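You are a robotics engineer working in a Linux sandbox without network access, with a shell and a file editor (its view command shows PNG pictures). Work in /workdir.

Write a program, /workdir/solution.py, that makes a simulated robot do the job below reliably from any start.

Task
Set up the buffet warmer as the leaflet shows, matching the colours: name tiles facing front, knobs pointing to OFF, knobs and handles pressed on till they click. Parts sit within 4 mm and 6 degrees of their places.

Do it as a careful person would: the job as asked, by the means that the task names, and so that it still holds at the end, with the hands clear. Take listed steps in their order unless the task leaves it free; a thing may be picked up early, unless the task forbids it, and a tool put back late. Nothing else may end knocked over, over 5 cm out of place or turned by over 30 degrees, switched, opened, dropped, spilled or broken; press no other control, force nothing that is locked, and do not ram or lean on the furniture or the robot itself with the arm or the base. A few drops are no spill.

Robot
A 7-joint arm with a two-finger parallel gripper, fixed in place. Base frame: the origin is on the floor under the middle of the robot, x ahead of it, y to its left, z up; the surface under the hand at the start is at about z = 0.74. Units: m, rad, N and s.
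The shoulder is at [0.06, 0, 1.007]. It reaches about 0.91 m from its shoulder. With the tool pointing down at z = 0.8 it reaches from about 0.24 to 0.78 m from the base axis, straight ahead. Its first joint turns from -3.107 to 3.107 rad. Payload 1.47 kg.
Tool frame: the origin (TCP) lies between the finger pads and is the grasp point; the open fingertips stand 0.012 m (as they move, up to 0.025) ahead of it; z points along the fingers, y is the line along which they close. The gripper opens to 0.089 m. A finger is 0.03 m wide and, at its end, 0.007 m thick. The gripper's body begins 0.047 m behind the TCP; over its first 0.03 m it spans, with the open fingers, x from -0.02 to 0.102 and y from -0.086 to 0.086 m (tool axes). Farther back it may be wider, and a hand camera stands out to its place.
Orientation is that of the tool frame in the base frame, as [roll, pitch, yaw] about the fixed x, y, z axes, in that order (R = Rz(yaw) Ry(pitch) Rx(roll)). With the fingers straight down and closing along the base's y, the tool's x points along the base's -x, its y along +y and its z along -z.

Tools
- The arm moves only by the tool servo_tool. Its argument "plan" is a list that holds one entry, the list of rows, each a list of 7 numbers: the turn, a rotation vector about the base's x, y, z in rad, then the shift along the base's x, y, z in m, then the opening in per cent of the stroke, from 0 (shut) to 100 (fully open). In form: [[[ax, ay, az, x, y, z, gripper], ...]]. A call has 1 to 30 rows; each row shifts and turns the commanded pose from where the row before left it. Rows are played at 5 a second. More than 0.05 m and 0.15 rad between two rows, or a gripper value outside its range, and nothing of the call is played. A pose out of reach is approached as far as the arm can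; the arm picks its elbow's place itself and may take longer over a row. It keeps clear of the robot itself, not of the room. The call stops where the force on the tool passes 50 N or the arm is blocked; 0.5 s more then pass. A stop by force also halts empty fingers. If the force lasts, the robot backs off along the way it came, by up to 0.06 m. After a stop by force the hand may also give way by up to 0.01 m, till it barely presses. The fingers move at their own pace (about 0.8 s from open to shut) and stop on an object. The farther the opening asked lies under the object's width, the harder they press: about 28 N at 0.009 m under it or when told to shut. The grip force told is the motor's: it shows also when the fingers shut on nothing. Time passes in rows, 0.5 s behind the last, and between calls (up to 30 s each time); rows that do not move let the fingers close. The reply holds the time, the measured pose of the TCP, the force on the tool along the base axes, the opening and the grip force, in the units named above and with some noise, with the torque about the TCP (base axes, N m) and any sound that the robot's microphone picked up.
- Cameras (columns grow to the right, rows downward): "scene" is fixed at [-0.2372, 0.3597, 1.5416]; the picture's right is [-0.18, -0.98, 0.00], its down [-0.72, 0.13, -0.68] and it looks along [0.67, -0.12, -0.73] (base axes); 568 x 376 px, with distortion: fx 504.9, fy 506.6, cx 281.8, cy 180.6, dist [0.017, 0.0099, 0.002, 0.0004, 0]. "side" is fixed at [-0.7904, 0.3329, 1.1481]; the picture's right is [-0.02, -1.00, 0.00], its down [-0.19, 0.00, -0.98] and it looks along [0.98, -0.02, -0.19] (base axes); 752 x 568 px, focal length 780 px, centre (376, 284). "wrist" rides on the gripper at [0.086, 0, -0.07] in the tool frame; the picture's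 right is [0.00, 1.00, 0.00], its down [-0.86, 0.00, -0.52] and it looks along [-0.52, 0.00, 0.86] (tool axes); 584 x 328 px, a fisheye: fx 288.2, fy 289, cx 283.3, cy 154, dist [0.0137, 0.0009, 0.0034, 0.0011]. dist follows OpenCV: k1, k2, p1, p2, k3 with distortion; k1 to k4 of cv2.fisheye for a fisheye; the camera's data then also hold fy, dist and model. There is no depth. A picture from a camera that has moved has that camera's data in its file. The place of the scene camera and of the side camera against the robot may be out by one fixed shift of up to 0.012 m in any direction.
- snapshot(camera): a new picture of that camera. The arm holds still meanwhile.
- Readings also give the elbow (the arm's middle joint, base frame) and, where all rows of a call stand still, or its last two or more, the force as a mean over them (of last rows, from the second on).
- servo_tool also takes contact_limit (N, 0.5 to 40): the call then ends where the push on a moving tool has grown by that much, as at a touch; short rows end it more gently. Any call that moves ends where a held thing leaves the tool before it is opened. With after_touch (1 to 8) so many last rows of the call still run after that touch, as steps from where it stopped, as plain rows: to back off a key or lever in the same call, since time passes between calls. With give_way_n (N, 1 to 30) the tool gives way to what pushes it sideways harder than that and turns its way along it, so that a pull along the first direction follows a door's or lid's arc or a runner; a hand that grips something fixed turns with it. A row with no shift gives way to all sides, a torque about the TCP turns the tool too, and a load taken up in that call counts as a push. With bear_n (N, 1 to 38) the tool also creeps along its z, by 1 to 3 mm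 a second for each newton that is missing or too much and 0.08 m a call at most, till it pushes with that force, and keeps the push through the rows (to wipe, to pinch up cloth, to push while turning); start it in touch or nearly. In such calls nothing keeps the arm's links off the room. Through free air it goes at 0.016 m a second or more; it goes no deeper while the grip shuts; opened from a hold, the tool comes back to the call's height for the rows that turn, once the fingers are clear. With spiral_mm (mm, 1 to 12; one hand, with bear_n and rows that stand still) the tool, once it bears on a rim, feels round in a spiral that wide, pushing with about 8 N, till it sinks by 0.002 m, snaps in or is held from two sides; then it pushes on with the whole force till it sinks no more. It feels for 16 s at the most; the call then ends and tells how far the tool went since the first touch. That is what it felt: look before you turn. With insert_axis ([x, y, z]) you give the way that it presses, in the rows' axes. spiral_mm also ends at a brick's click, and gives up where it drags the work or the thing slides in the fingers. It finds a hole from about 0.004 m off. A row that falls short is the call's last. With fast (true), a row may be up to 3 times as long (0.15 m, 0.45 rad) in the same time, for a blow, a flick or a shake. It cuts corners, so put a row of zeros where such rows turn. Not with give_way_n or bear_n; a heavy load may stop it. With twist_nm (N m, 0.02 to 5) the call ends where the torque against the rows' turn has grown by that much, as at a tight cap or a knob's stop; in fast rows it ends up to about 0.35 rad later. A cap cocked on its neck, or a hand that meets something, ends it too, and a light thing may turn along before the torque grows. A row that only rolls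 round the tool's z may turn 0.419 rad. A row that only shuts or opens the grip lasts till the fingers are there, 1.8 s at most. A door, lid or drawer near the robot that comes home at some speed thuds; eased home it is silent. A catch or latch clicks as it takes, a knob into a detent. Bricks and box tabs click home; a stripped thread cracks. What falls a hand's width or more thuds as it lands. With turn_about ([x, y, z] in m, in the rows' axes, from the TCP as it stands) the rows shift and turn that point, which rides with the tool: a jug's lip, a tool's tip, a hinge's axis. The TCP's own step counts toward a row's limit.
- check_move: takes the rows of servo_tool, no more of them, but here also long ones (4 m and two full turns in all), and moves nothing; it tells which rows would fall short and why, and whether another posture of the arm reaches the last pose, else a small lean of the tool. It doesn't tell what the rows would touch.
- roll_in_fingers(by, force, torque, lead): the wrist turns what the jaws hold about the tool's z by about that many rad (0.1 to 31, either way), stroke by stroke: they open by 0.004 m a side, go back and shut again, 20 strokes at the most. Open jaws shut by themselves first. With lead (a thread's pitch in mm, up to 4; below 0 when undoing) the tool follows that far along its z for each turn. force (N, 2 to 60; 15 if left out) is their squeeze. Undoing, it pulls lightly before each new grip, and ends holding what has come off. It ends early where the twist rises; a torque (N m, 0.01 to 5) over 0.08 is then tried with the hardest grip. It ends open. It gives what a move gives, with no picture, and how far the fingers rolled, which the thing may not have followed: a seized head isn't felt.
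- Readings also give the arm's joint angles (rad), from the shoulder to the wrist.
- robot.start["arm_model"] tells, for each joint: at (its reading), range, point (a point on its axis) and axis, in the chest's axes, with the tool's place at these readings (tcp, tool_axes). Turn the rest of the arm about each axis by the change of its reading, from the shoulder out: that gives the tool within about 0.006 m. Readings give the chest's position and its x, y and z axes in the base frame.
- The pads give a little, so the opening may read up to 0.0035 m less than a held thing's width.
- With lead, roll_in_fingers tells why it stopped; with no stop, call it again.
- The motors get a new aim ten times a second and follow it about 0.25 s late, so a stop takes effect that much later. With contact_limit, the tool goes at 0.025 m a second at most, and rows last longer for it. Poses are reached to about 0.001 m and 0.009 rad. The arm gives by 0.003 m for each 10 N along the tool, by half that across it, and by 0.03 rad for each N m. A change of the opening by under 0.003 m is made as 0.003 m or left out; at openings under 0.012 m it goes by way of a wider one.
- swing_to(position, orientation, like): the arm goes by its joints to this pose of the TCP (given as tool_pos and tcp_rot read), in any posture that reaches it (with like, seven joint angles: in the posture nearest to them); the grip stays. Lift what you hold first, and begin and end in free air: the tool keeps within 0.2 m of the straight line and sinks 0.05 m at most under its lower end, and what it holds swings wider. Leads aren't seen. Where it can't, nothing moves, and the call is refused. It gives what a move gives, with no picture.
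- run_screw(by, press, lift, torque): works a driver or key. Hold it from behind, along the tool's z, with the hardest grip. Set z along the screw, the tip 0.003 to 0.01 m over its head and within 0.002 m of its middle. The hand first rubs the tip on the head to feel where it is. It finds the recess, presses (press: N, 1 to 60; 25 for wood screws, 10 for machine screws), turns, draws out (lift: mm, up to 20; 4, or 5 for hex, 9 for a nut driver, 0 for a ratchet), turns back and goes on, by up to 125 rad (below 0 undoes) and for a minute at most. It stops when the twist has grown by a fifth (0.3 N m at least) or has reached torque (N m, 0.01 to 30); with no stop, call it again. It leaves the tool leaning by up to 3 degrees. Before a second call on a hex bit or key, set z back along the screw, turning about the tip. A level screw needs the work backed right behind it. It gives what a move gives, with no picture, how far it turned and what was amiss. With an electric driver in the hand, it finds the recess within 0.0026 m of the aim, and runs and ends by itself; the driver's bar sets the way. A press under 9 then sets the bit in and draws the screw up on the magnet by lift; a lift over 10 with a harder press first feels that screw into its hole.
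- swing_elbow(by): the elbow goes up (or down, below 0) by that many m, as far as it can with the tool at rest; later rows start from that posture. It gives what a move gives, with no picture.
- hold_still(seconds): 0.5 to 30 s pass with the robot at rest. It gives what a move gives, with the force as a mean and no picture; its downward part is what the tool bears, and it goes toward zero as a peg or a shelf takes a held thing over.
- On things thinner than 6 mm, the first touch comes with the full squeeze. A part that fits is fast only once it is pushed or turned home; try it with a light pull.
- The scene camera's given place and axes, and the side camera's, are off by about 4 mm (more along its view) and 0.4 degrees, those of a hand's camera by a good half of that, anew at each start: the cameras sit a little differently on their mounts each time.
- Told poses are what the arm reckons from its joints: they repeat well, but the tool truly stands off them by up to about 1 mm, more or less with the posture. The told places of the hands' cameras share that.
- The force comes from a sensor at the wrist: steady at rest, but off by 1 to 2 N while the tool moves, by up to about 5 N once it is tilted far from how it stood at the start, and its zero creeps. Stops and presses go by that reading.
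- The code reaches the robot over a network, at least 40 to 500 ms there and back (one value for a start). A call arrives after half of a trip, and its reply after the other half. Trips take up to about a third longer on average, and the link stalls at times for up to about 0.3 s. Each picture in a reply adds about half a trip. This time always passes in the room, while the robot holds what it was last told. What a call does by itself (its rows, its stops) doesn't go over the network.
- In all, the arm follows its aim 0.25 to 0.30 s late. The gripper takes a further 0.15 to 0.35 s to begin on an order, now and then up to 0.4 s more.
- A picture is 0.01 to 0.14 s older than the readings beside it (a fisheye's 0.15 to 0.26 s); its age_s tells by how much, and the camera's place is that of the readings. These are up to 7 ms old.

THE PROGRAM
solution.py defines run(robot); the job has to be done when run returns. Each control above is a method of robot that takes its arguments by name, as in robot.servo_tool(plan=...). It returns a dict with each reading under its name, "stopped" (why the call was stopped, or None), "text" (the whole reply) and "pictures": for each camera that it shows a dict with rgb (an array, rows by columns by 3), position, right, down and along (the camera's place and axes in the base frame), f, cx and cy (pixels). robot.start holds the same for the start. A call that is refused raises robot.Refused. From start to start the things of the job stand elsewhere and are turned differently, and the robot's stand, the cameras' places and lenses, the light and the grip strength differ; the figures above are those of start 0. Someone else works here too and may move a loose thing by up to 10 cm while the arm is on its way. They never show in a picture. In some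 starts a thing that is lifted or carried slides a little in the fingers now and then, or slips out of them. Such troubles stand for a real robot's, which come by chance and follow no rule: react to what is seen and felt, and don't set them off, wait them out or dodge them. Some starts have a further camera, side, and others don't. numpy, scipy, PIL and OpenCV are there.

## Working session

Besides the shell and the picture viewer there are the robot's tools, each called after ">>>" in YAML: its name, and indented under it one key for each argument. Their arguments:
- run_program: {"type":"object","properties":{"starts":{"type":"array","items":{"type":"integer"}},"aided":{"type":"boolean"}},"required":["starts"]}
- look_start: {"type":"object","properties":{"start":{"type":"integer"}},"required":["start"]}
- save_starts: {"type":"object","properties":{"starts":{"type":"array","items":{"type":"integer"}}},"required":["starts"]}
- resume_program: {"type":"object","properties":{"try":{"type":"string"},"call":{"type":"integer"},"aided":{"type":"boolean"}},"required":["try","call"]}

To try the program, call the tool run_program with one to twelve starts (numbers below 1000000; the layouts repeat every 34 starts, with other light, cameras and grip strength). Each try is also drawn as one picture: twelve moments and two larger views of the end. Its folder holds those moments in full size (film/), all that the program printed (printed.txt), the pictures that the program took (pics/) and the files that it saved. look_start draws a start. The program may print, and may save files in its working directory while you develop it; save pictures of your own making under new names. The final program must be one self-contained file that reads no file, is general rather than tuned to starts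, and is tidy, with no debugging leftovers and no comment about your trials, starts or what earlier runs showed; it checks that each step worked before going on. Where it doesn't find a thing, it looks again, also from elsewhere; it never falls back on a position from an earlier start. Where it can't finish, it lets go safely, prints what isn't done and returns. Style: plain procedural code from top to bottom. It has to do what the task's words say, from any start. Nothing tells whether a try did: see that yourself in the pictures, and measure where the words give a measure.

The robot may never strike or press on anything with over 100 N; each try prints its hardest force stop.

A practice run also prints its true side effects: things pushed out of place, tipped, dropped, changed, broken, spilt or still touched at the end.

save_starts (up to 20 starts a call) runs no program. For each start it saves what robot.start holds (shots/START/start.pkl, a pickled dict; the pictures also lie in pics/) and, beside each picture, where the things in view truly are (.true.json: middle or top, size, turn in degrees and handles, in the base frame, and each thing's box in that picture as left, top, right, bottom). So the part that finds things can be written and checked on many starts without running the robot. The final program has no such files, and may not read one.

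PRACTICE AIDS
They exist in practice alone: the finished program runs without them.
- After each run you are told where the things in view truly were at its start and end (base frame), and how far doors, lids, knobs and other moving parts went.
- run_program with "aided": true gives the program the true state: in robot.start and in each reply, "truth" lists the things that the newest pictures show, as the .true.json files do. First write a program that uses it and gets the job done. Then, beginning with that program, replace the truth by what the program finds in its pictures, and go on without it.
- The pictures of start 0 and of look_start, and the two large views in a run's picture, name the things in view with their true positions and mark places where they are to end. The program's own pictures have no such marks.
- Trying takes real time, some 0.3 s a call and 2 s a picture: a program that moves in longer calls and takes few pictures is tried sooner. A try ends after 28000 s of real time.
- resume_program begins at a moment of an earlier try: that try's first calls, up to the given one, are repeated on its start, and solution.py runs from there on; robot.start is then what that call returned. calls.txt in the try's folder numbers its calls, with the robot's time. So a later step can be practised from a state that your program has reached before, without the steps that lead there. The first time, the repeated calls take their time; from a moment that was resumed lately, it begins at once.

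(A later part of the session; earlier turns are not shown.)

```bash
cd /workdir && cat src/a_head.py src/c_cam.py
```

```text
"""Set up the buffet warmer as its leaflet shows.

The hand camera finds the warmer and the parts. Each part is then looked at again, picked up, measured in
the fingers, set into its place and checked: handles, knobs, crocks, lids, name tiles, spoons. A part that
has been moved or has slipped out is searched for and, where it lies badly, turned upright first.
Poses are 4 x 4 matrices in the base frame; lengths are in metres.
"""
from contextlib import suppress
from functools import lru_cache
from itertools import islice, product
from types import SimpleNamespace

import cv2
import numpy as np
from scipy.ndimage import maximum_filter
from scipy.spatial.transform import Rotation

UP = np.array([0.0, 0.0, 1.0])
TABLE_HEIGHT = 0.74
STROKE = 0.089

S = SimpleNamespace()  # all that the program knows of the robot and the table


class Failed(Exception):
    """A step did not work; the message says why."""


class NoWay(Failed):
    """The arm cannot get somewhere without touching something."""


# ---------------------------------------------------------------- shapes

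# Solids are (form, centre, half sizes) in mm, in the frame of their thing: origin under its middle, x to the
# right, y to the back, z up, as it stands on the finished warmer.
WELLS = (-125, 0, 125)
BODY = ([("box", (0, -32, 12.5), (215, 94, 12.5)), ("box", (0, -94, 16), (215, 32.5, 16))]
        + [("box", (0, y, 38), (215, 20, 38)) for y in (-42, 42)]
        + [("box", (x, 0, 38), (half, 62, 38)) for x, half in ((-192, 23), (-62.5, 18.5), (62.5, 18.5), (192, 23))])
SHAPES = {
    "warmer": BODY + [("box", (x - 27, -95, 39), (27, 8, 7)) for x in WELLS]
              + [("box", (x, 72, 56), (11, 10, 20)) for x in WELLS]
              + [("disc", (x + 30, -95, 38), (3, 3, 6)) for x in WELLS]
              + [("disc", (x, y, 81), (4, 4, 5)) for x in (-200, 200) for y in (-36, 36)],
    "handle": [("box", (0, 0, 40), (45, 8.5, 8))] + [("disc", (x, 0, 16), (9.5, 9.5, 16)) for x in (-36, 36)],
    "knob": [("disc", (0, 0, 10), (15, 15, 10))],
    "crock": [("disc", (0, 0, 38), (48, 48, 38))],
    "lid": [("disc", (0, 0, 13), (49.5, 49.5, 2)), ("disc", (0, 0, 39), (14.5, 14.5, 8)),
            ("disc", (0, 0, 23), (9, 9, 8)), ("disc", (0, 0, 8), (41, 41, 8))],
    "tile": [("box", (0, 0, 22), (22, 3, 22))],
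    "spoon": [("box", (0, 0, 42), (6, 3, 42)), ("bowl", (0, 0, 104), (17, 3.5, 24))],
    "tile rack": [("box", (0, 0, -6), (38, 23, 6)), ("box", (0, 0, 7), (27, 8, 7))],
    "spoon rack": [("box", (0, 0, -6), (31, 23, 6)), ("box", (0, 0, 15), (11, 8, 15))],
    "leaflet": [("box", (0, 65, 151), (212, 65, 152))],
    "table": [("box", (0, 0, -500), (2000, 2000, 500)), ("box", (0, 740, 0), (2000, 500, 2000))],  # with the wall
    "unseen": [("box", (0, 0, 70), (2000, 2000, 70))],
}

LONG = ("handle", "tile", "spoon")  # the parts whose outline tells how they are turned
CLICKING = ("handle", "knob")

# What a camera sees of each thing: (paint, heights at which it is searched for, radius of its edges, solids).
# The paint "own" is the thing's colour.
COLOURS = ("yellow", "red", "green")
PAINTS = (*COLOURS, "light", "dark", "grey", "slate", "wood")
LOOKS = {
    "warmer": [("dark", (75,), 0, [("disc", (x, 0, 75.7), (49.2, 49.2, 0)) for x in WELLS]),
               ("light", (75,), 0, [("box", (0, 0, 75.7), (215, 62, 0))])],
    "handle": [("slate", (44,), 2.5, [("box", (0, 0, 39.9), (44.9, 8.5, 7.8))]
                + [("disc", (x, 0, z), (r, r, h)) for x in (-36, 36) for z, r, h in ((7, 9.6, 7), (24, 8.6, 15))])],
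    "knob": [("light", (20,), 0, [("disc", (0, 0, 20.3), (14, 14, 0))]),
             ("grey", (), 2, [("disc", (0, 0, 10.1), (15, 15, 10.1))])],
    "crock": [("own", (76,), 0, [("disc", (0, 0, z), (r, r, h))
                                  for z, r, h in ((70.3, 48, 6), (48, 46.5, 17), (16, 44.5, 16))]),
              ("light", (76,), 0, [("disc", (0, 0, 76.3), (43.5, 43.5, 0))])],
    "lid": [("light", (12,), 0, [("disc", (0, 0, 11.5), (49.5, 49.5, 0.6))]),
            ("dark", (45,), 1, [("disc", (0, 0, 38.6), (14.4, 14.4, 8.2)), ("disc", (0, 0, 26), (10.6, 10.6, 9))])],
    "tile": [("own", (24, 39), 0.5, SHAPES["tile"])],
    "spoon": [("own", (60, 104), 0, [("box", (0, 0, 42), (5.9, 1.7, 42)), ("bowl", (0, -2.7, 104.2), (17, 1.8, 24)),
                                     ("bowl", (0, -0.5, 104.2), (13, 3.8, 18))])],
    "leaflet": [("light", (6,), 0, [("box", (0, 0, 151), (212, 0.5, 152))])],
    "table": [("wood", (0,), 0, [("box", (0, 0, 0), (619, 235, 0))])],
}


# ---------------------------------------------------------------- poses

def unit(v):
    return v / (np.linalg.norm(v, axis=-1, keepdims=True) + 1e-12)


def pose(position=(0, 0, 0), turn=(0, 0, 0)):
    """The pose at a position, turned by a rotation vector."""
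    T = np.eye(4)
    T[:3, :3] = cv2.Rodrigues(np.array(turn, float))[0]
    T[:3, 3] = position
    return T


def spin(angle):
    return pose(turn=(0, 0, angle))


def frame(position, z, x):
    """The pose whose z axis is z and whose x axis is as near to x as it can be."""
    z = unit(np.array(z, float))
    x = unit(x - z * np.dot(x, z))
    T = pose(position)
    T[:3, :3] = np.column_stack([x, np.cross(z, x), z])
    return T


def shifted(T, step):
    return pose(step) @ T


def carry(T, points):
    return points @ T[:3, :3].T + T[:3, 3]


def difference(A, B):
    """The shift and the turn (base axes) that lead from pose A to pose B."""
    return B[:3, 3] - A[:3, 3], Rotation.from_matrix(B[:3, :3] @ A[:3, :3].T).as_rotvec()


def between(A, B, share):
    step, turn = difference(A, B)
    T = pose(turn=turn * share) @ A
    T[:3, 3] = A[:3, 3] + step * share
    return T


def heading(v):
    return np.arctan2(v[1], v[0])


def new_thing(kind, where, colour=None):
    return SimpleNamespace(kind=kind, pose=where, colour=colour, place=None, racked=False, fallen=False)


def name(kind, colour):
    return f"the {colour} {kind}" if colour else f"a {kind}"


def shapes_of(thing):
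    return SHAPES[thing.kind] + (SHAPES[thing.kind + " rack"] if thing.racked else [])


# ---------------------------------------------------------------- cameras

def camera_pose(picture):
    """The camera's told pose: x to the picture's right, y down, z along the view."""
    return frame(picture["position"], picture["along"], np.array(picture["right"], float))


def ramp(x, zero, one):
    return np.clip((x - zero) / (one - zero), 0, 1)


def paint_maps(rgb, white):
    """For each of PAINTS, how well each pixel agrees with it (0 to 1). `white` is the colour of the steel top."""
    r, g, b = np.moveaxis(cv2.GaussianBlur(rgb.astype(np.float32), (0, 0), 0.8) / white + 0.03, -1, 0)
    red, blue = np.log(r / g), np.log(b / g)
    neutral = ramp(abs(red + blue), 0.35, 0.15)
    grey = ramp(red - blue, 0.4, 0.18) * neutral
    maps = (ramp(blue, -0.62, -1.0) * ramp(abs(red - 0.22), 0.35, 0.2), ramp(red + blue, 0.27, 0.55) * ramp(red, 0.2, 0.4),
            ramp(red, -0.06, -0.28) * ramp(blue, -0.05, -0.25), grey * ramp(g, 0.42, 0.62),
            np.maximum(grey * ramp(g, 0.85, 0.6), ramp(r + g + b, 0.75, 0.5)), grey,
            ramp(red - blue, 0.25, 0) * neutral * (1 - 0.5 * ramp(g, 0.6, 0.85)),
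            ramp(red - blue, 0.18, 0.4) * ramp(abs(red + blue - 0.05), 0.35, 0.2) * ramp(g, 0.9, 0.65))
    return {paint: values.astype(np.float32) for paint, values in zip(PAINTS, maps)}


def new_view(picture, on_hand):
    """A picture with its camera's data and with what the hand hides in it."""
    view = SimpleNamespace(rgb=picture["rgb"], told=camera_pose(picture), on_hand=on_hand, tool=S.tool,
                           focus=np.array([picture["f"], picture.get("fy", picture["f"])]),
                           centre=np.array([picture["cx"], picture["cy"]]), dist=picture.get("dist", np.zeros(5)),
                           fisheye=picture.get("model") == "fisheye", gap=S.gap)
    return prepared(view)


def prepared(view):
    rgb = view.rgb
    pixels = rgb.reshape(-1, 3)
    rank = np.argsort(pixels[:, 1])
    bright = pixels[rank[int(0.75 * len(rank)):int(0.95 * len(rank))]].mean(0) / 1.22
    view.white = S.white if view.on_hand and S.white is not None else bright
    view.smooth = cv2.GaussianBlur(rgb.astype(np.float32), (0, 0), 0.6) / np.float32(view.white)
    view.paint = paint_maps(rgb, view.white)
    view.fingers = solids([(view.tool, [("box", 1000 * np.array(centre), 1000 * np.array(half))
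                                        for centre, half in finger_boxes(view.gap)])])
    view.lit = np.zeros(rgb.shape[:2], np.uint8)
    view.lit[3:-3, 3:-3] = 1
    if view.fisheye:
        columns, rows = np.meshgrid(np.arange(rgb.shape[1]), np.arange(rgb.shape[0]))
        view.lit[np.hypot(columns - view.centre[0], rows - view.centre[1]) > 1.03 * view.focus[0]] = 0
    view.open = view.lit.copy()
    for T, half in zip(view.fingers.poses, view.fingers.halves):
        corners = project(view, carry(T, box_points((0, 0, 0), half + 0.001, 0.02)))
        cv2.fillConvexPoly(view.open, cv2.convexHull(corners.astype(np.int32)), 0)
    return view


def eye(view):
    """The camera's true pose, as far as it is known."""
    return view.told @ S.mount_error if view.on_hand else view.told


def project(view, points):
    """Pixels (column, row) of points."""
    T, k = eye(view), view.dist
    x, y, z = np.moveaxis((points - T[:3, 3]) @ T[:3, :3], -1, 0)
    if view.fisheye:
        radius = np.hypot(x, y) + 1e-12
        angle = np.arctan2(radius, z)
        scale = angle * np.polyval([k[3], k[2], k[1], k[0], 1], angle ** 2) / radius
        a, b = x * scale, y * scale
    else:
        x, y = x / np.maximum(z, 0.01), y / np.maximum(z, 0.01)
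        r2 = np.minimum(x * x + y * y, 4)
        scale = np.polyval([k[4], k[1], k[0], 1], r2)
        a = x * scale + 2 * k[2] * x * y + k[3] * (r2 + 2 * x * x)
        b = y * scale + 2 * k[3] * x * y + k[2] * (r2 + 2 * y * y)
    return np.stack([a, b], -1) * view.focus + view.centre


def sample(image, pixels):
    """The values of an image at a 2D array of pixels."""
    return cv2.remap(image, pixels.astype(np.float32), None, cv2.INTER_LINEAR)


def snapshot(camera="wrist"):
    return new_view(S.robot.snapshot(camera=camera)["pictures"][camera], camera == "wrist")


def look(target, distance, lean=0.0, roll=0.0, part=None, way=None):
    """Take a picture of a point from about a distance, looking down and by about `lean` to the back (or another way).

    The point shows above the middle of the picture, clear of the fingers. Little should hide the `part`.
    """
    goals, costs, outward = [], [], unit((target - S.shoulder) * [1, 1, 0])
    way = S.back if way is None else way
    for more_lean in (0, 0.2, 0.4, 0.6, -0.25, -0.5, -0.8):
        sight = unit(np.tan(lean) * way + np.tan(more_lean) * outward - UP)
        for further in (1, 1.25, 1.65):
            camera = frame(target - further * distance * sight, sight, np.cross(way, UP))
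            hidden = crossed(carry(part.pose, part_points(part.kind)), camera[:3, 3], occluders(part)).mean() if part else 0
            for more_roll in (0, -0.4, 0.4, -0.9, 0.9, -1.5, 1.5, np.pi):
                goals.append(camera @ spin(roll + more_roll) @ pose(turn=(-0.18, 0, 0)) @ np.linalg.inv(S.mount))
                costs.append(3 * abs(more_lean) + 1.6 * abs(more_roll) ** 0.5 + 4 * (further - 1) + 12 * hidden)
    q, strains = postures(goals)
    costs, room, hand = strains + costs, obstacles(), hand_and_load()
    for k in np.argsort(costs):
        if strains[k] < 5 and clearance(q[k], room, hand) > 0.035:
            with suppress(NoWay):
                travel(goals[k], q[k])
                return snapshot()
    raise NoWay("there is no place to look from")
```

```bash
cd /workdir && cat dev/hooks.py dev/none.py dev/ed.py; cat dev/t78.py; echo ------; cat dev/t85.py; echo ------; cat dev/t86.py; ls dev | tail -30; ls; ls -d */033* 2>/dev/null
```

```text
import pickle,re,os
np.set_printoptions(precision=1,suppress=True,linewidth=190)
_LOG=open('log.txt','w',buffering=1); _N=[0]; _V=[]
def log(*a): print(*a,file=_LOG)
_print=print
def print(*a,**k):
    if 'file' not in k: _print(*a,file=_LOG)
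    _print(*a,**k)
def rel(T,F=None):
    X=np.linalg.inv(S.warmer.pose if F is None else F)@T
    return '%s r%s'%(X[:3,3]*1e3,np.degrees(Rotation.from_matrix(X[:3,:3]).as_rotvec()))
_play=play
def play(rows,**o):
    a=S.tool; r=_play(rows,**o); _N[0]+=1
    if o and o.get('contact_limit') not in (2.5,3,6,9) and o.get('bear_n') not in(2,) or r['stopped'] and o.get('contact_limit') not in(2.5,3) or 'heard' in r['text'] or len(rows)==2 and S.opening==0 and not np.any(rows):
        extra=[l for l in r['text'].split('\n') if not re.match(r'(time_s|tool_pos|tcp_rot|force:|moment|finger_gap|grip_force|joint angles|elbow|chest|joints allow|mean force|stopped in|truth)',l)]
        log('    t%.0f play'%r['time_s'],o,'asked',np.sum(rows,0)[3:]*1e3,'went',(S.tool[:3,3]-a[:3,3])*1e3,'F',S.force,'gap %.1f'%(S.gap*1e3),'|',(r['stopped'] or '')[:60],' '.join(extra)[:260])
    return r
_fit=fit; _QUIET=False; _LAST=[]
def fit(thing,views,*a,**k):
    P=thing.pose; s=_fit(thing,views,*a,**k)
    if _QUIET: _LAST.append(s); return s
    if len(views)<3 and getattr(S,'leaflet',None) is not None:
        F=S.tool if thing is S.held else S.warmer.pose; d,t=difference(P,thing.pose)
        log('    v%d fit %s %.2f'%(len(_V)-1,thing.kind,s),'d',d@F[:3,:3]*1e3,'t',np.degrees(t@F[:3,:3]),'in hand' if thing is S.held else rel(thing.pose))
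        if _V: _V[-1].fits.append((thing.kind,thing.colour,P,thing.pose))
    return s
_snapshot=snapshot
def snapshot(camera='wrist'):
    v=_snapshot(camera)
    c=SimpleNamespace(**{k:x for k,x in vars(v).items() if k not in('smooth','paint','lit','open','fingers')})
    c.things=[SimpleNamespace(**vars(t),is_held=t is S.held) for t in S.things]; c.mount_error=S.mount_error; c.fits=[]; c.held=None if S.held is None else (S.held.kind,S.in_hand); _V.append(c)
    return v
def save_views(): pickle.dump((_V,S.mount),open('views.pkl','wb'))
class _Robot:
    def __init__(s,r): s.r=r
    def __getattr__(s,k): return getattr(s.r,k)
    def swing_to(s,**k):
        a=S.joints; q=np.array(k['like'])
        try: r=s.r.swing_to(**k)
        except s.r.Refused as e: log('    swing refused',a,q,np.array(k['position'])*1e3,str(e)[:200]); raise
        if abs(np.array(r['joint angles'])-q).max()>.3: log('    swing ended in',np.array(r['joint angles']),'wanted',q)
        return r
_note=note; _TRUE={}
def note(r):
    S.reply=r; _note(r)
    for t in r.get('truth') or []:
        L=_TRUE.setdefault(t['name'],[]); c=np.array(t['centre'])
        if np.linalg.norm(c-S.tool[:3,3])<.11 and S.gap<.05 and S.opening==0: continue
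        if not any(np.linalg.norm(c-x)<.004 for x in L):
            if r['time_s']>70 or L and not any(k in t['name'] for k in('knob','lid')): log('    t%.0f NEWPOS'%r['time_s'],t['name'],c*1e3,'tilt',t['tilt'],'yaw',t['yaw'],'tool',S.tool[:3,3]*1e3,'was',[x*1e3 for x in L[-3:] if np.linalg.norm(c-x)<.15])
            L.append(c)
    return r
def true_of(part,r=None):
    T=(r or S.reply).get('truth') or []
    T=[t for t in T if part.kind==t['name'].split()[-1] and (part.colour is None or part.colour in t['name'])]
    if not T: return None
    mid=carry(part.pose,np.array([0,-.0225*(part.kind=='warmer'),dict(knob=10,crock=38,lid=23.5,tile=22,spoon=64,warmer=43)[part.kind]/1e3]))
    t=min(T,key=lambda t:np.linalg.norm(t['centre']-mid))
    return t,np.array(t['centre'])-mid,(t['yaw']-np.degrees(heading(part.pose[:,0]))+180)%360-180
def versus(part,tag,F):
    x=true_of(part)
    if x: log('      TRUE %s-est'%tag,x[1]@F[:3,:3]*1e3,'yaw %.1f tilt'%x[2],x[0]['tilt'])
_mih=measure_in_hand
def measure_in_hand(view):
    r=_mih(view); log('      slid',(S.in_hand[:3,3]-S.as_gripped[:3,3])*1e3); play([np.zeros(6)]) if 'truth' in S.reply else 0; versus(S.held,'in hand',S.tool); return r
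_take=take
def take(plan,view):
    p=plan.part; log('t%.0f TAKE'%S.reply['time_s'],p.kind,p.colour,'cost %.1f'%plan.cost,'w%.0f'%(plan.grip.width*1e3),'grip z',plan.grip.tool[:3,2],'x',plan.grip.tool[:3,0],'at',rel(p.pose),plan.stations[0].back); return _take(plan,view)
_put=put
def put(place):
    p=S.held
    try: _put(place)
    finally:
        if S.held is None and 'truth' in S.reply:
            play([np.zeros(6)]); X=p.pose; p.pose=S.warmer.pose@place; versus(p,'placed',S.warmer.pose); p.pose=X
_td=touch_down
def touch_down(goal):
    _td(goal); W=S.warmer.pose[:3,:3]; X=np.linalg.inv(S.warmer.pose)@S.tool@S.in_hand
    log('      above %.1f'%((S.tool[2,3]-goal[2,3])*1e3),'at',X[:2,3]*1e3,'%.1f'%np.degrees(heading(X[:,0])),'F',S.force@W,'off',(difference(goal,S.tool)[0]@W)[:2]*1e3,'gap %.1f'%(S.gap*1e3))
_lp=learn_parts
def learn_parts(views):
    _lp(views); log('t%.0f known'%S.reply['time_s'],len(S.things),'mount',rel(S.mount_error,np.eye(4)))
_bf=best_fit
def best_fit(thing,views,starts,*o):
    global _QUIET
    if _QUIET or len(starts)==1: return _bf(thing,views,starts,*o)
    _QUIET=True; s=_bf(thing,views,starts,*o); _QUIET=False; d,t=difference(starts[0],thing.pose); F=S.warmer.pose
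    log('    v%d fit %s %.2f'%(len(_V)-1,thing.kind,s),'d',d@F[:3,:3]*1e3,'t',np.degrees(t@F[:3,:3]),rel(thing.pose),np.array(_LAST)*100); _LAST.clear()
    _V[-1].fits.append((thing.kind,thing.colour,starts[0],thing.pose)); return s
_shows=shows
def shows(part,view):
    r=_shows(part,view); log('      shows %.2f'%r); return r
_cs=check_seat
def check_seat(part,seat,views):
    global _QUIET
    _QUIET=True; _LAST.clear(); ok=False; n=len(_V)
    try: _cs(part,seat,views); ok=True
    finally:
        _QUIET=False; X=part.pose; s=max(_LAST[:9 if part.kind in LONG else 1]); _LAST.clear(); _V[n-1].fits.append((part.kind,part.colour,seat,X))
        log('    v%d SITS'%(n-1),part.kind,part.colour,ok,'%.2f'%s,(middle(part)-middle(new_thing(part.kind,seat)))@S.warmer.pose[:3,:3]*1e3,np.degrees(difference(seat,X)[1])@S.warmer.pose[:3,:3])
_ff=fit_freely
def fit_freely(part,views,starts):
    global _QUIET
    q=_QUIET; _QUIET=True; n=len(_LAST); r=_ff(part,views,starts); _QUIET=q; del _LAST[n:]
    log('    v%d FREE'%(len(_V)-1),part.kind,'; '.join('%.0f %.2f %s'%(a,b,rel(c)) for a,b,c in r[:2])); return r
_loc=locate
def locate(part,*a):
    P=part.pose; r=_loc(part,*a); _V[-1].fits.append((part.kind,part.colour,P,part.pose))
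    log('t%.0f v%d LOCATE'%(S.reply['time_s'],len(_V)-1),part.kind,part.colour,r,rel(part.pose),'tilt %.0f'%np.degrees(np.arccos(np.clip(part.pose[2,2],-1,1))))
    if 'truth' in S.reply and part.kind!='handle': play([np.zeros(6)]); versus(part,'located',S.warmer.pose)
    return r
_se=search
def search(lost):
    log('t%.0f v%d SEARCH'%(S.reply['time_s'],len(_V)),lost.kind,lost.colour,'fallen',lost.fallen,rel(lost.pose)); return _se(lost)
_ps=plan_stopover
def plan_stopover(part,targets):
    import time; t=time.time(); r=_ps(part,targets); log('    STOPOVER',part.kind,'%.0fs'%(time.time()-t),r and (rel(r.stations[1].part),'cost %.1f'%r.cost)); return r
_rp=read_pointer
def read_pointer(k,views):
    P=k.pose; r=_rp(k,views)
    if k.pose[2,3]>.76: log('      pointer',r,'%.1f'%np.degrees(difference(P,k.pose)[1][2]))
    return r
_run=run
def run(robot):
    try: _run(_Robot(robot))
    finally: save_views()
def restore(robot,run,k):
    """state of the program at view k of a run"""
    V,mount=pickle.load(open('/workdir/runs/%s/views.pkl'%run,'rb')); v=V[k]
    st=pickle.load(open('/workdir/shots/%d/start.pkl'%(int(run.split('start')[1])%34),'rb'))
    S.robot=_Robot(robot); S.clicked=False; S.held=None; S.lost=None; load_arm(robot.start if 'arm_model' in robot.start else st)
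    S.mount,S.mount_error,S.white,S.things=mount,v.mount_error,v.white,v.things
    S.opening=0 if v.held else 100*min(v.gap/STROKE,1)
    for t in S.things:
        if t.kind=='warmer': S.warmer=t
        if t.kind=='table': S.table_top=t; S.back=t.pose[:3,1]
        if t.kind=='leaflet': S.leaflet=t
        if t.is_held: S.held=t
        del t.is_held; t.fallen=getattr(t,'fallen',False)
    S.frame=S.warmer.pose@spin(np.pi*(S.warmer.pose[:2,1]@S.warmer.pose[:2,3]<0))
    if v.held:
        S.in_hand=S.as_gripped=v.held[1]; S.grip=SimpleNamespace(tool=np.linalg.inv(S.in_hand),width=v.gap,cost=0,loose=0); S.gripped_gap=v.gap; S.taken_from=None
    r=_note(S.robot.servo_tool(plan=[[[0.]*6+[S.opening]]])); S.reply=r
    return v
import re
def sub(f,a,b):
    s=open(f).read(); assert s.count(a)==1,(f,a,s.count(a)); open(f,'w').write(s.replace(a,b))
def block(f,first,nxt,new):
    s=open(f).read(); a=s.index(first); b=s.index(nxt,a+1) if nxt else len(s); open(f,'w').write(s[:a]+new+s[b:])
A,B,C,D,E,F,G,H=['/workdir/src/'+x+'.py' for x in 'a_head b_arm c_cam d_fit e_search f_survey g_plan h_work'.split()]
from show import *
import re
m=lib(); S=m.S
def scene(v):
    S.held=None
    for t in S.things:
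        if t.kind=='table': S.table_top=t
        if t.kind=='warmer': S.warmer=t
        if t.kind=='leaflet': S.leaflet=t
    S.things=[t for t in S.things if t.kind!='unseen']
    S.frame=S.warmer.pose@m.spin(np.pi*(S.warmer.pose[:2,1]@S.warmer.pose[:2,3]<0)); S.back=S.table_top.pose[:3,1]
def cases(runs):
    for run in runs:
        txt=open(f'/workdir/runs/{run}/log.txt').read(); V=load(m,run)
        for blk in txt.split('DROP')[1:]:
            x=re.search(r'v(\d+) SEARCH (\w+) (\w+) fallen True \[(.*?)\]',blk); k=int(x[1]); views=[ready(m,v) for v in V[k:k+3]]; scene(views[0])
            yield run[-2:]+':%d'%k,x[2],None if x[3]=='None' else x[3],views,m.carry(S.warmer.pose,np.array(x[4].split(),float)/1e3)
if __name__=='__main__':
  ims=[]
  for name,kind,col,views,lost in cases(sys.argv[2:]):
    p=m.new_thing(kind,np.eye(4),col); t0=time.time(); got=[]
    m.locate=lambda part:got.append(part.pose)
    ff=m.fit_freely; res=[]
    def fit_freely(*a): res.append(ff(*a)); return res[-1]
    m.fit_freely=fit_freely
    m.find_fallen(p,m.new_area(m.frame(np.r_[lost[:2],.74],m.UP,S.frame[:3,0]),(.22,.22),views,.004)); m.fit_freely=ff
    out=[]
    for P in got:
        p.pose=P; e=[e for e in res[0] if e[2] is P][0]; out.append('%.0f %.2f %s t%.0f'%(e[0],e[1],np.round(m.carry(np.linalg.inv(S.warmer.pose),m.middle(p))*1e3),np.degrees(np.arccos(np.clip(P[2,2],-1,1)))))
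    print(name,kind,'%.0fs'%(time.time()-t0),' | '.join(out),flush=True)
    p.pose=got[0] if got else m.pose(lost)
    v=views[0]; im=overlay(m,v,[p] if got else [],1.7); z=130; o=(np.clip(m.project(v,m.middle(p))-z/2,0,[584-z,328-z])*1.7).astype(int); im=im[o[1]:o[1]+220,o[0]:o[0]+220].copy(); cv2.putText(im,name,(3,14),0,.45,(255,255,0),1); ims.append(im)
  np.save('/tmp/%s.npy'%sys.argv[1],ims)
------
from t78 import *
V=load(m,'032_start36'); v=ready(m,V[36]); scene(v)
import pickle
m.load_arm(pickle.load(open('/workdir/shots/2/start.pkl','rb')))
S.tool=v.tool; S.joints=m.postures([v.tool])[0][0] if hasattr(S,'joints') else np.array([0.9,-0.1,0.,2.6,0.,0.7,-0.3]); S.gap=.04; S.opening=50
seat=S.warmer.pose@m.pose((.03,-.095,.032))
for k in [t for t in S.things if t.kind=='knob' and t.place is None]:
    print(np.round(m.carry(np.linalg.inv(S.warmer.pose),m.middle(k))*1e3,1),k.pose[2,2])
    t0=time.time(); d=m.plan_direct(k,[seat]); p=m.plan_stopover(k,[seat]); print(d and d.cost,p and (p.cost,p.stations[1].part[:3,2:].T,p.grip.tool[:3,2]),time.time()-t0,flush=True)
print([(t.kind,np.round(m.carry(np.linalg.inv(S.warmer.pose),t.pose[:3,3])*1e3)) for t in S.things])
------
from t78 import *
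from types import SimpleNamespace
r=np.random.default_rng(int(sys.argv[1])); end=time.time()+float(sys.argv[2])
runs=['029_start104','029_start115','029_start121','029_start119','032_start64','032_start33','032_start58','032_start36','029_start117','029_start122']
while time.time()<end:
    run=runs[r.integers(len(runs))]; V=load(m,run); m.load_arm(pickle.load(open('/workdir/shots/%d/start.pkl'%(int(run[9:])%34),'rb')))
    for kind in ('handle','knob','knob','crock','lid','tile','spoon'):
        K=[k for k,v in enumerate(V) if v.held and v.held[0]==kind and k>2]
        if not K: continue
        k=K[r.integers(min(len(K),3))]; held=[t for t in V[k].things if t.is_held][0]; seatpos=held.pose[:2,3]
        v=V[k-1]; ready(m,v); S.things=[SimpleNamespace(**vars(t)) for t in S.things]; scene(v)
        for t in S.things: t.fallen=False
        L=[t for t in S.things if t.kind==kind and t.colour==held.colour and t.place is None and t.pose[2,2]>.99]
        if not L: continue
        p=min(L,key=lambda t:np.linalg.norm(t.pose[:2,3]-v.tool[:2,3]))
        place=min([j[2] for j in m.steps(m.COLOURS) if j[:2]==(kind,p.colour)],key=lambda P:np.linalg.norm((S.warmer.pose@P)[:2,3]-seatpos)); targets=m.same_poses(kind,S.warmer.pose@place)
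        G=[t for t in S.things if t is p or p.racked and (t.racked and t.kind==kind or t.kind==kind+' rack')]; P0=[t.pose for t in G]
        rest=m.solids([(t.pose,m.shapes_of(t)) for t in S.things if not any(t is g for g in G) and t.kind!='table'])
        for _ in range(200):
            d=m.spin(r.uniform(0,7))[:3,0]*r.uniform(.04,.1)
            for t,P in zip(G,P0): t.pose=m.shifted(P,d)
            pts=np.vstack([m.carry(t.pose,m.box_points(c,h,8)/1e3) if f=='box' else m.carry(t.pose,m.part_points(t.kind)) for t in G for f,c,h in m.shapes_of(t)])
            free=m.distances(pts,rest).min(); tb=abs(m.carry(np.linalg.inv(S.table_top.pose),pts)[:,:2]).max(0)
            if free>.012 and (tb<(.61,.225)).all(): break
        else: continue
        t0=time.time(); plan=m.plan_direct(p,targets); res='direct' if plan else 'stop' if m.plan_stopover(p,targets) else 'NONE'
        print(run,k-1,kind,p.colour,res,'free %.0f'%(free*1e3),np.round(m.carry(np.linalg.inv(S.frame),p.pose[:3,3])[:2]*1e3),'d',np.round(d[:2],4),'reach %.2f'%np.linalg.norm(p.pose[:2,3]),'%.0fs'%(time.time()-t0),flush=True)
t61.py
t62.py
t7.py
t70.py
t71.py
t72.py
t73.py
t74.py
t75.py
t76.py
t77.py
t78.py
t79.py
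t8.py
t80.py
t81.py
t82.py
t83.py
t84.py
t85.py
t86.py
t9.py
taps.py
truth.py
x.py
x1.py
x2.py
x3.py
x4.py
x_base.py
dev
mk
pics
runs
shots
solution.py
src
start0
view
runs/033_start138
runs/033_start140
runs/033_start144
runs/033_start145
runs/033_start146
runs/033_start149
runs/033_start154
runs/033_start157
runs/033_start162
runs/033_start164
runs/033_start167
runs/033_start168
```

```bash
cd /workdir && for r in runs/033_start*; do echo "== $r"; awk '/TAKE/{k=$3} k=="lid" && (/above/||/SITS lid/||/TAKE/||/slid/||/bear_n/){print}' $r/log.txt | cut -c1-170 | grep -v "SITS lid None True" | awk '/above/{ if ($2>2) print }' ; done; echo; awk '/TAKE/{k=$3} k=="lid"{print}' runs/033_start138/log.txt | cut -c1-200 | head -70
```

```text
== runs/033_start138
      above 5.6 at [ 0.1 -0.2] 164.9 F [-0.4 -0.7  0.5] off [ 0.1 -0.4] gap 29.1
== runs/033_start140
== runs/033_start144
== runs/033_start145
      above 3.4 at [125.8   0.7] -30.1 F [0.  0.3 0.6] off [0.6 0.8] gap 29.2
== runs/033_start146
      above 2.3 at [125.1  -0.2] -30.4 F [ 0.1 -0.2  0.8] off [ 0.3 -0.5] gap 29.7
== runs/033_start149
== runs/033_start154
== runs/033_start157
      above 4.5 at [-0.3 -0.2] -0.0 F [-0.6 -0.6  2.3] off [-0.3 -0.5] gap 29.6
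== runs/033_start162
== runs/033_start164
== runs/033_start167
== runs/033_start168

t579 TAKE lid None cost 0.0 w29 grip z [ 0. -0. -1.] x [-0.  1. -0.] at [-337.7  101.8   -0. ] r[  0.    0.  178.6] [-0.   0.6  0.   1.5  0.   1.   0. ]
    v42 fit lid 0.80 d [-0.1  0.3  0. ] t [0. 0. 0.] [-337.9  102.1   -0. ] r[  0.    0.  178.6]
      shows 0.70
    t596 play {} asked [0. 0. 0.] went [ 0.   0.1 -0.1] F [0.8 0.7 0.3] gap 29.1 |  
    v43 fit lid 0.43 d [ 0.3 -0.  -0.2] t [-0.   0.1 -0. ] in hand
      slid [ 0.3 -0.  -0.2]
    v43 fit warmer 0.74 d [-0.3 -0.  -0. ] t [0. 0. 0.] [ 0. -0.  0.] r[0. 0. 0.]
      above 0.7 at [-125.5   -0.6] 150.0 F [-0.5 -1.2  0.3] off [-0.5 -0.5] gap 29.1
    t622 play {'bear_n': 5, 'insert_axis': [0, 0, -1]} asked [0. 0. 0.] went [ 0.   0.1 -0.1] F [0.6 1.  4.1] gap 29.1 |  
    v44 SITS lid None True 0.55 [-1.   0.1 -0.2] [-0.1 -0.2  0. ]
    v45 fit lid 0.90 d [-0.8 -0.3  0. ] t [0. 0. 0.] [-471.9  146.1    0. ] r[  0.    0.  178.6]
      shows 0.90
t632 TAKE lid None cost 0.0 w29 grip z [ 0. -0. -1.] x [-0.  1. -0.] at [-471.9  146.1    0. ] r[  0.    0.  178.6] [-0.2  1.  -0.   0.9  0.   1.3  0.1]
    v46 fit lid 0.84 d [0.2 0.1 0. ] t [0. 0. 0.] [-471.7  146.2    0. ] r[  0.    0.  178.6]
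      shows 0.83
    t648 play {} asked [0. 0. 0.] went [ 0.   0.1 -0.1] F [ 0.9  1.5 -0.2] gap 29.6 |  
    v47 fit lid 0.25 d [-0.1 -0.  -0.1] t [ 0.  0. -0.] in hand
      slid [-0.1 -0.  -0.1]
    v47 fit warmer 0.77 d [ 0.2 -0.1 -0. ] t [0. 0. 0.] [0. 0. 0.] r[ 0.  0. -0.]
      above 5.6 at [ 0.1 -0.2] 164.9 F [-0.4 -0.7  0.5] off [ 0.1 -0.4] gap 29.1
    t675 play {'bear_n': 5, 'insert_axis': [0, 0, -1]} asked [0. 0. 0.] went [ 0.2 -0.1 -0.4] F [-0.2 -0.6  4.9] gap 29.1 |  
    v48 SITS lid None True 0.34 [1.  0.2 0. ] [ 0.3 -0.2  0. ]
    v49 fit lid 0.89 d [-0.7 -0.   0. ] t [0. 0. 0.] [-268.5  222.3    0. ] r[  0.    0.  178.6]
      shows 0.90
t685 TAKE lid None cost 0.0 w29 grip z [ 0.  -0.2 -1. ] x [-0.   1.  -0.2] at [-268.5  222.3    0. ] r[  0.    0.  178.6] [-0.1  0.4 -0.   1.9 -0.   1.1 -0.1]
    v50 fit lid 0.85 d [0. 0. 0.] t [0. 0. 0.] [-268.5  222.3    0. ] r[  0.    0.  178.6]
      shows 0.82
    t699 play {} asked [0. 0. 0.] went [0.1 0.  0.4] F [0.8 0.6 0.2] gap 29.6 |  
    v51 fit lid 0.38 d [-0.7  0.  -0.3] t [-0.  -0.2 -0. ] in hand
      slid [-0.7 -0.  -0.3]
    v51 fit warmer 0.68 d [0.3 0.1 0. ] t [0. 0. 0.] [0. 0. 0.] r[0. 0. 0.]
      above 0.4 at [125.1   0.2] -179.6 F [-0.4 -1.6  0.3] off [0.1 0.1] gap 29.6
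    t726 play {'bear_n': 5, 'insert_axis': [0, 0, -1]} asked [0. 0. 0.] went [ 0.2  0.2 -0.3] F [ 0.5 -0.6  4.5] gap 29.6 |  
    v52 SITS lid None True 0.53 [-0.5 -0.6 -0.3] [-0.2 -0.1  0. ]
    v53 fit tile 0.72 d [-0.1  0.2  0. ] t [0.  0.  0.4] [ 37.9 228.   12. ] r[  0.    0.  176.1]
      shows 0.70
```

```bash
cd /workdir && for r in runs/033_start* runs/029_start*; do awk -v r=$r '/TAKE/{k=$3} k=="lid" && /above/{printf "%s ", $2} END{print r}' $r/log.txt; done; grep -n "swing refused" runs/033_start162/log.txt | head -5 | cut -c1-300; grep -c "swing refused" runs/03[23]*/log.txt runs/029*/log.txt | grep -v ":0"
```

```text
0.7 5.6 0.4 runs/033_start138
-0.1 -0.5 -0.2 runs/033_start140
-0.6 -0.4 -0.9 runs/033_start144
1.2 0.2 3.4 runs/033_start145
0.0 0.4 2.3 runs/033_start146
0.1 0.6 -0.8 runs/033_start149
1.3 0.9 -0.1 runs/033_start154
0.8 4.5 0.1 runs/033_start157
-0.2 0.2 0.3 runs/033_start162
0.2 1.0 0.5 runs/033_start164
1.4 -0.1 -1.2 runs/033_start167
-0.5 0.3 -0.7 runs/033_start168
0.5 0.2 0.1 runs/029_start104
0.1 0.3 0.2 runs/029_start105
41.5 40.9 40.8 40.7 41.0 40.1 17.5 14.1 12.5 12.5 12.0 11.7 11.3 runs/029_start108
-0.3 0.4 -0.3 runs/029_start109
-1.4 0.8 -1.1 runs/029_start114
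0.4 0.2 0.1 runs/029_start115
-0.2 1.0 -0.1 runs/029_start117
-0.0 -0.2 0.2 runs/029_start119
4.8 7.4 5.0 5.4 5.0 5.0 5.0 5.7 5.9 6.2 7.3 5.4 5.4 8.2 7.0 6.1 7.3 7.4 8.6 9.5 8.4 5.3 3.6 5.1 3.5 3.5 3.9 3.4 3.5 3.6 3.9 3.7 3.4 3.4 3.5 7.3 5.4 4.8 5.6 6.5 6.8 5.9 3.7 -0.5 runs/029_start121
-0.3 0.2 -0.0 runs/029_start122
0.1 0.5 0.0 runs/029_start124
0.1 0.4 0.3 runs/029_start125
221:    swing refused [ 0.3 -0.2 -0.1  2.3 -2.1 -0.4  1.8] [ 0.4  0.1  0.   2.  -1.2 -0.1  1. ] [ 611.4  335.  1114.4] it found no way there; nothing moved
222:    swing refused [ 0.1 -0.2  0.1  2.2 -2.3 -0.5  2.1] [ 0.3  0.   0.1  1.9 -1.4 -0.2  1.2] [ 597.   353.9 1197. ] it found no way there; nothing moved
223:    swing refused [ 0.  -0.2  0.2  2.  -2.5 -0.7  2.3] [ 0.2  0.   0.2  1.8 -1.5 -0.3  1.4] [ 583.8  362.1 1273. ] it found no way there; nothing moved
224:    swing refused [-0.1 -0.2  0.4  1.7 -2.6 -0.8  2.5] [ 0.1  0.   0.3  1.5 -1.6 -0.3  1.5] [ 562.4  370.7 1373.6] it found no way there; nothing moved
225:    swing refused [ 0.   0.1  0.4  1.6 -1.6 -0.5  1.4] [ 0.3  0.3  0.3  1.5 -0.6 -0.1  0.4] [ 699.3  387.3 1258.4] it found no way there; nothing moved
runs/032_start26/log.txt:16
runs/032_start58/log.txt:16
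runs/033_start162/log.txt:408
```

```bash
cd /workdir && for r in 033_start145 033_start146 033_start157; do echo == $r; awk '/TAKE/{k=$3} k=="lid"{print}' runs/$r/log.txt | grep -B7 -A3 -E "above [2-9]" | cut -c1-200; done; echo == 121;  awk '/TAKE/{k=$3} k=="lid"{print}' runs/029_start121/log.txt | cut -c1-170 | head -90
```

```text
== 033_start145
t1917 TAKE lid None cost 0.0 w29 grip z [-0.   0.2 -1. ] x [-0.   1.   0.2] at [ 354.5 -169.4    0.1] r[ 0.   0.  -0.3] [-0.1  0.8  0.   1.2  0.   1.  -0.1]
    v120 fit lid 0.88 d [-0.1  0.   0. ] t [0. 0. 0.] [ 354.4 -169.4    0.1] r[ 0.   0.  -0.3]
      shows 0.87
    t1933 play {} asked [0. 0. 0.] went [0.1 0.2 0.3] F [ 0.1  0.  -0.3] gap 29.2 |  
    v121 fit lid 0.25 d [ 0.  0. -0.] t [ 0.  -0.1 -0. ] in hand
      slid [-0.2  0.   1. ]
    v121 fit warmer 0.74 d [ 0.4  0.1 -0.1] t [ 0.  0. -0.] [0. 0. 0.] r[ 0.  0. -0.]
      above 3.4 at [125.8   0.7] -30.1 F [0.  0.3 0.6] off [0.6 0.8] gap 29.2
    t1962 play {'bear_n': 5, 'insert_axis': [0, 0, -1]} asked [0. 0. 0.] went [ 0.3  0.2 -0.3] F [-1.  -0.9  4.1] gap 29.2 |  
    v122 SITS lid None True 0.56 [ 1.2  0.4 -0.3] [-0.1  0.1 -0. ]
    v123 fit tile 0.89 d [-0.   0.1  0. ] t [0.  0.  0.1] [ -30.4 -287.3   12.1] r[ 0.   0.  -2.4]
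== 033_start146
t803 TAKE lid None cost 0.1 w29 grip z [-0.   0.3 -0.9] x [-0.   0.9  0.3] at [ 510.4 -240.6    0.1] r[ 0.   0.  -5.5] [-0.2  0.8 -0.   1.4 -0.   0.7  0. ]
    v59 fit lid 0.84 d [-0.2  0.1  0. ] t [0. 0. 0.] [ 510.2 -240.5    0.1] r[ 0.   0.  -5.5]
      shows 0.87
    t822 play {} asked [0. 0. 0.] went [0.2 0.4 0.7] F [-0.1 -0.2  0.5] gap 29.7 |  
    v60 fit lid 0.26 d [-0.5 -0.  -0.3] t [-0.  -0.2  0. ] in hand
      slid [-0.5  0.  -0.3]
    v60 fit warmer 0.83 d [ 0.2  0.3 -0. ] t [ 0.  0. -0.] [-0.  0.  0.] r[0. 0. 0.]
      above 2.3 at [125.1  -0.2] -30.4 F [ 0.1 -0.2  0.8] off [ 0.3 -0.5] gap 29.7
    t851 play {'bear_n': 5, 'insert_axis': [0, 0, -1]} asked [0. 0. 0.] went [ 0.4  0.1 -0.3] F [-1.4 -1.   4.3] gap 29.7 |  
    v61 SITS lid None True 0.53 [ 0.2 -0.3 -0.1] [ 0.1 -0.  -0. ]
    v62 fit tile 0.75 d [ 0.1 -0.3  0. ] t [0.  0.  1.1] [ -41.5 -281.    12.1] r[  0.    0.  -12.4]
== 033_start157
t719 TAKE lid None cost 0.0 w29 grip z [-0.   0.2 -1. ] x [-0.   1.   0.2] at [ 439.6 -296.2   -0. ] r[ 0.  0. -1.] [-0.1  0.5  0.   1.7  0.   0.8 -0.1]
    v46 fit lid 0.79 d [-0. -0.  0.] t [0. 0. 0.] [ 439.6 -296.2   -0. ] r[ 0.  0. -1.]
      shows 0.74
    t740 play {} asked [0. 0. 0.] went [ 0.4 -0.4  0. ] F [-0.2 -0.1  1.8] gap 29.6 |  
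    v47 fit lid 0.29 d [-0.2 -0.  -0.1] t [ 0.  -0.1 -0. ] in hand
      slid [-0.2  0.  -0.1]
    v47 fit warmer 0.73 d [-0.2  0.2 -0. ] t [0. 0. 0.] [-0.  0.  0.] r[ 0.  0. -0.]
      above 4.5 at [-0.3 -0.2] -0.0 F [-0.6 -0.6  2.3] off [-0.3 -0.5] gap 29.6
    t769 play {'bear_n': 5, 'insert_axis': [0, 0, -1]} asked [0. 0. 0.] went [ 0.1  0.1 -0.1] F [-0.7 -0.3  4.4] gap 29.6 |  
    v48 SITS lid None True 0.58 [ 0.8 -1.6  0.1] [ 0.1  0.2 -0. ]
    v49 fit lid 0.86 d [ 0.5 -0.1  0. ] t [0. 0. 0.] [ 275.2 -262.9   -0. ] r[ 0.  0. -1.]
== 121
t739 TAKE lid None cost 0.0 w29 grip z [ 0. -0. -1.] x [-0.  1. -0.] at [ 305.1 -239.3    0.2] r[0.  0.  0.2] [0.  0.5 0.  1.8 0.  0.9 0. ]
    v46 fit lid 0.73 d [0.1 0.2 0. ] t [0. 0. 0.] [ 305.2 -239.2    0.2] r[0.  0.  0.2]
      shows 0.73
    t754 play {} asked [0. 0. 0.] went [0.3 0.  0.4] F [0.5 0.4 1.7] gap 29.6 |  
    v47 fit lid 0.45 d [-0.5 -0.   0.2] t [-0.  0.  0.] in hand
      slid [-0.5  0.   0.2]
      TRUE in hand-est [-0.2  0.2  1.1] yaw 138.3 tilt 0
    v47 fit warmer 0.64 d [-0.3  0.1 -0. ] t [0. 0. 0.] [0. 0. 0.] r[0. 0. 0.]
      above 4.8 at [-125.3    0.4] -0.1 F [ 0.6 -0.1  1.5] off [0.2 0.5] gap 29.6
      above 7.4 at [-118.8    0.9] -0.0 F [ 0.4 -0.7  1.7] off [-0.3  0.8] gap 29.6
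      above 5.0 at [-125.7   -0.3] -0.1 F [ 0.8 -0.1  1.5] off [-0.4 -0.6] gap 29.6
      above 5.4 at [-124.1    0.1] -0.6 F [ 0.5 -0.4  1.3] off [-0.2 -0.2] gap 29.6
      above 5.0 at [-127.3    1.1] -0.1 F [0.7 0.3 1.4] off [-0.8  0.5] gap 29.6
      above 5.0 at [-125.4    1.6] -0.0 F [ 0.7 -0.3  1.3] off [-0.1 -0.3] gap 29.6
      above 5.0 at [-125.5   -0.6] -0.7 F [0.8 0.  1.4] off [-0.3  0.1] gap 29.6
      above 5.7 at [-125.1   -2.2] -0.1 F [0.8 0.2 1.1] off [-0.3  0.3] gap 29.6
      above 5.9 at [-122.2   -1.4] -0.1 F [0.8 0.1 0.9] off [ 0.5 -0.3] gap 29.6
      above 6.2 at [-122.9    1.7] 0.1 F [ 0.6 -0.9  1. ] off [-0.   0.6] gap 29.6
      above 7.3 at [-124.6    3. ] 0.1 F [ 0.9 -0.6  0.1] off [0.4 0.7] gap 29.6
      above 5.4 at [-127.     1.5] 0.1 F [ 0.6 -0.1  1.5] off [0.3 0.4] gap 29.6
      above 5.4 at [-126.4   -1.6] -0.4 F [ 0.8 -0.4  1.6] off [ 1.  -0.1] gap 29.6
      above 8.2 at [-125.6   -4.3] 0.1 F [0.7 0.  0.9] off [-0.2  0.3] gap 29.6
      above 7.0 at [-122.8   -4.3] 0.1 F [0.5 0.1 1.1] off [-0.1 -0. ] gap 29.6
      above 6.1 at [-121.    -2.1] 0.1 F [ 0.6 -0.1  0.8] off [0.1 0.2] gap 29.6
      above 7.3 at [-120.2    0.5] 0.2 F [ 0.9 -0.4  1.1] off [0.1 0.5] gap 29.6
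      above 7.4 at [-121.2    2.2] 0.2 F [ 0.4 -1.3  1.3] off [-0.2 -0.2] gap 29.6
      above 8.6 at [-122.9    4.7] 0.1 F [ 1.  -1.4  1.6] off [0.1 0.7] gap 29.6
      above 9.5 at [-125.4    5.4] 0.1 F [ 0.8 -0.1  1.4] off [-0.4  0.5] gap 29.6
      above 8.4 at [-127.5    4.6] 0.1 F [ 0.9 -0.6  1.3] off [-0.   0.4] gap 29.6
      above 5.3 at [-128.9    2. ] 0.1 F [ 1.5 -0.8  1.1] off [ 0.3 -0.3] gap 29.6
    t917 play {'bear_n': 5, 'insert_axis': [0, 0, -1]} asked [0. 0. 0.] went [ 0.   0.9 -0.4] F [-0.2 -1.9  4.9] gap 29.6 |  
    t918 NEWPOS crock lid [497. 500. 859.] tilt 0 yaw 91.0 tool [496.  501.6 887. ] was []
    v48 SITS lid None True 0.44 [-2.2  2.3 -0.8] [-0.6 -0.2 -0. ]
      TRUE placed-est [-2.6  2.7  0.3] yaw 136.2 tilt 0
    v49 fit lid 0.88 d [ 1.3 -1.2  0. ] t [0. 0. 0.] [ 355.8 -122.4    0.3] r[0.  0.  0.2]
      shows 0.88
t932 TAKE lid None cost 0.0 w29 grip z [ 0. -0. -1.] x [-0.  1. -0.] at [ 355.8 -122.4    0.3] r[0.  0.  0.2] [ 0.1  0.9 -0.   1.   0.   1.3  0.1]
    v50 fit lid 0.56 d [-0.  0.  0.] t [0. 0. 0.] [ 355.8 -122.4    0.3] r[0.  0.  0.2]
      shows 0.52
    t948 play {} asked [0. 0. 0.] went [-0.5 -0.2  0.3] F [ 0.6 -0.9  1.3] gap 29.2 |  
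    v51 fit lid 0.28 d [-0. -0.  0.] t [0. 0. 0.] in hand
      slid [-0.  0.  1.]
      TRUE in hand-est [-0.2  0.6  0.7] yaw 134.9 tilt 4
    v51 fit warmer 0.65 d [-0.2 -0.2 -0. ] t [ 0.  0. -0.] [0. 0. 0.] r[ 0.  0. -0.]
      above 3.6 at [-0.  0.] 0.3 F [1.  0.3 1.1] off [0.2 0.5] gap 29.2
      above 5.1 at [5.9 0.1] 0.3 F [1.1 0.5 1. ] off [-0.3  0.2] gap 29.2
      above 3.5 at [-0.3  0.3] 0.3 F [0.8 0.4 1.3] off [-0.2  0.4] gap 29.2
      above 3.5 at [1.  0.1] 0.3 F [ 0.9 -0.1  1.1] off [-0.1 -0. ] gap 29.2
      above 3.9 at [-0.8 -0. ] 0.4 F [ 0.7 -0.1  1.3] off [0.1 0.1] gap 29.2
      above 3.4 at [-0.3  1.3] -0.2 F [1.1 0.  1.1] off [-0.1 -0. ] gap 29.2
      above 3.5 at [-1.  -1.1] 0.4 F [ 0.8 -0.3  1.3] off [-0.9 -0.2] gap 29.2
      above 3.6 at [-0.1 -2. ] -0.0 F [0.8 0.6 1.4] off [0.2 0.6] gap 29.2
      above 3.9 at [ 1.9 -0.3] -0.0 F [0.8 0.2 1.5] off [-0.2  0.6] gap 29.2
      above 3.7 at [1.6 1.8] -0.1 F [ 0.8 -0.3  0.8] off [-0.4  0.6] gap 29.2
      above 3.4 at [-0.2  2.1] -0.1 F [0.9 0.1 1.6] off [-0.  -0.3] gap 29.2
      above 3.4 at [-2.5  1.3] 0.3 F [ 0.9 -0.1  1.4] off [-0.2  0.1] gap 29.2
      above 3.5 at [-2.4 -0.4] -0.3 F [1.1 0.  1.2] off [0.1 0.9] gap 29.2
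      above 7.3 at [ 0.3 -4.7] 0.3 F [0.6 0.4 1.4] off [0.4 0.2] gap 29.2
      above 5.4 at [ 2.9 -3.7] -0.2 F [0.6 1.3 0.9] off [0.6 0.5] gap 29.2
      above 4.8 at [ 3.4 -2.7] -0.1 F [0.8 0.1 1.3] off [-1.  -0.2] gap 29.2
      above 5.6 at [4.9 1. ] -0.3 F [0.8 0.1 1.5] off [0.2 1.1] gap 29.2
      above 6.5 at [4.1 2.8] 0.4 F [ 0.8 -0.1  0.9] off [0.1 0.2] gap 29.2
      above 6.8 at [2.4 4.5] -0.1 F [ 0.9 -1.4  1.9] off [0.1 0.3] gap 29.2
      above 5.9 at [-0.3  4.8] 0.1 F [ 1.1 -1.4  1.2] off [-0.3  0. ] gap 29.2
      above 3.7 at [-2.2  3.2] 0.1 F [ 1.2 -0.5  1. ] off [ 0.3 -0.7] gap 29.2
    t1106 play {'bear_n': 5, 'insert_axis': [0, 0, -1]} asked [0. 0. 0.] went [ 0.   0.  -0.1] F [-0.2 -2.   3.7] gap 29.2 |  
    t1107 NEWPOS crock lid [586. 411. 859.] tilt 0 yaw 89.0 tool [586.  411.5 883.6] was [array([497., 500., 859.])]
    v52 SITS lid None True 0.46 [-0.8  2.6 -0.6] [-0.7 -0.2  0. ]
      TRUE placed-est [-1.7  3.1  0.3] yaw 134.2 tilt 0
    v53 fit lid 0.85 d [0.2 0.4 0. ] t [0. 0. 0.] [ 538.2 -171.     0.3] r[0.  0.  0.2]
      shows 0.85
t1117 TAKE lid None cost 0.3 w29 grip z [-0.   0.5 -0.9] x [-0.   0.9  0.5] at [ 538.2 -171.     0.3] r[0.  0.  0.2] [-0.2  0.8  0.1  1.4  0.1  0.4 -0.2]
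    v54 fit lid 0.84 d [0.2 0.1 0. ] t [0. 0. 0.] [ 538.4 -170.9    0.3] r[0.  0.  0.2]
      shows 0.90
    t1133 play {} asked [0. 0. 0.] went [0.2 0.6 0.2] F [ 0.7 -0.8  0.9] gap 29.6 |  
    v55 fit lid 0.40 d [-0.3 -0.  -0. ] t [ 0.  -0.2 -0. ] in hand
      slid [-0.8 -0.   0.8]
      TRUE in hand-est [ 0.1 -1.  -0.8] yaw -64.5 tilt 0
    v55 fit warmer 0.78 d [0.1 0.4 0. ] t [ 0.  0. -0.] [0. 0. 0.] r[ 0.  0. -0.]
      above -0.5 at [125.5   0.4] -14.9 F [0.8 0.  1.7] off [0.1 0.3] gap 29.6
    t1161 play {'bear_n': 5, 'insert_axis': [0, 0, -1]} asked [0. 0. 0.] went [ 0.1  0.1 -0.1] F [-0.8 -1.4  5.1] gap 29.6 |  
    t1163 NEWPOS crock lid [674. 319. 859.] tilt 0 yaw -124.0 tool [670.8 317.6 886.9] was [array([586., 411., 859.])]
    v56 SITS lid None True 0.48 [0.5 0.5 0.2] [-0.  0. -0.]
      TRUE placed-est [0.6 0.5 0.2] yaw -78.8 tilt 0
    v57 fit tile 0.37 d [-0.5  2.6  0. ] t [0.  0.  8.8] [ -22.  -282.6   12.2] r[0. 0. 8.]
      shows 0.40
```

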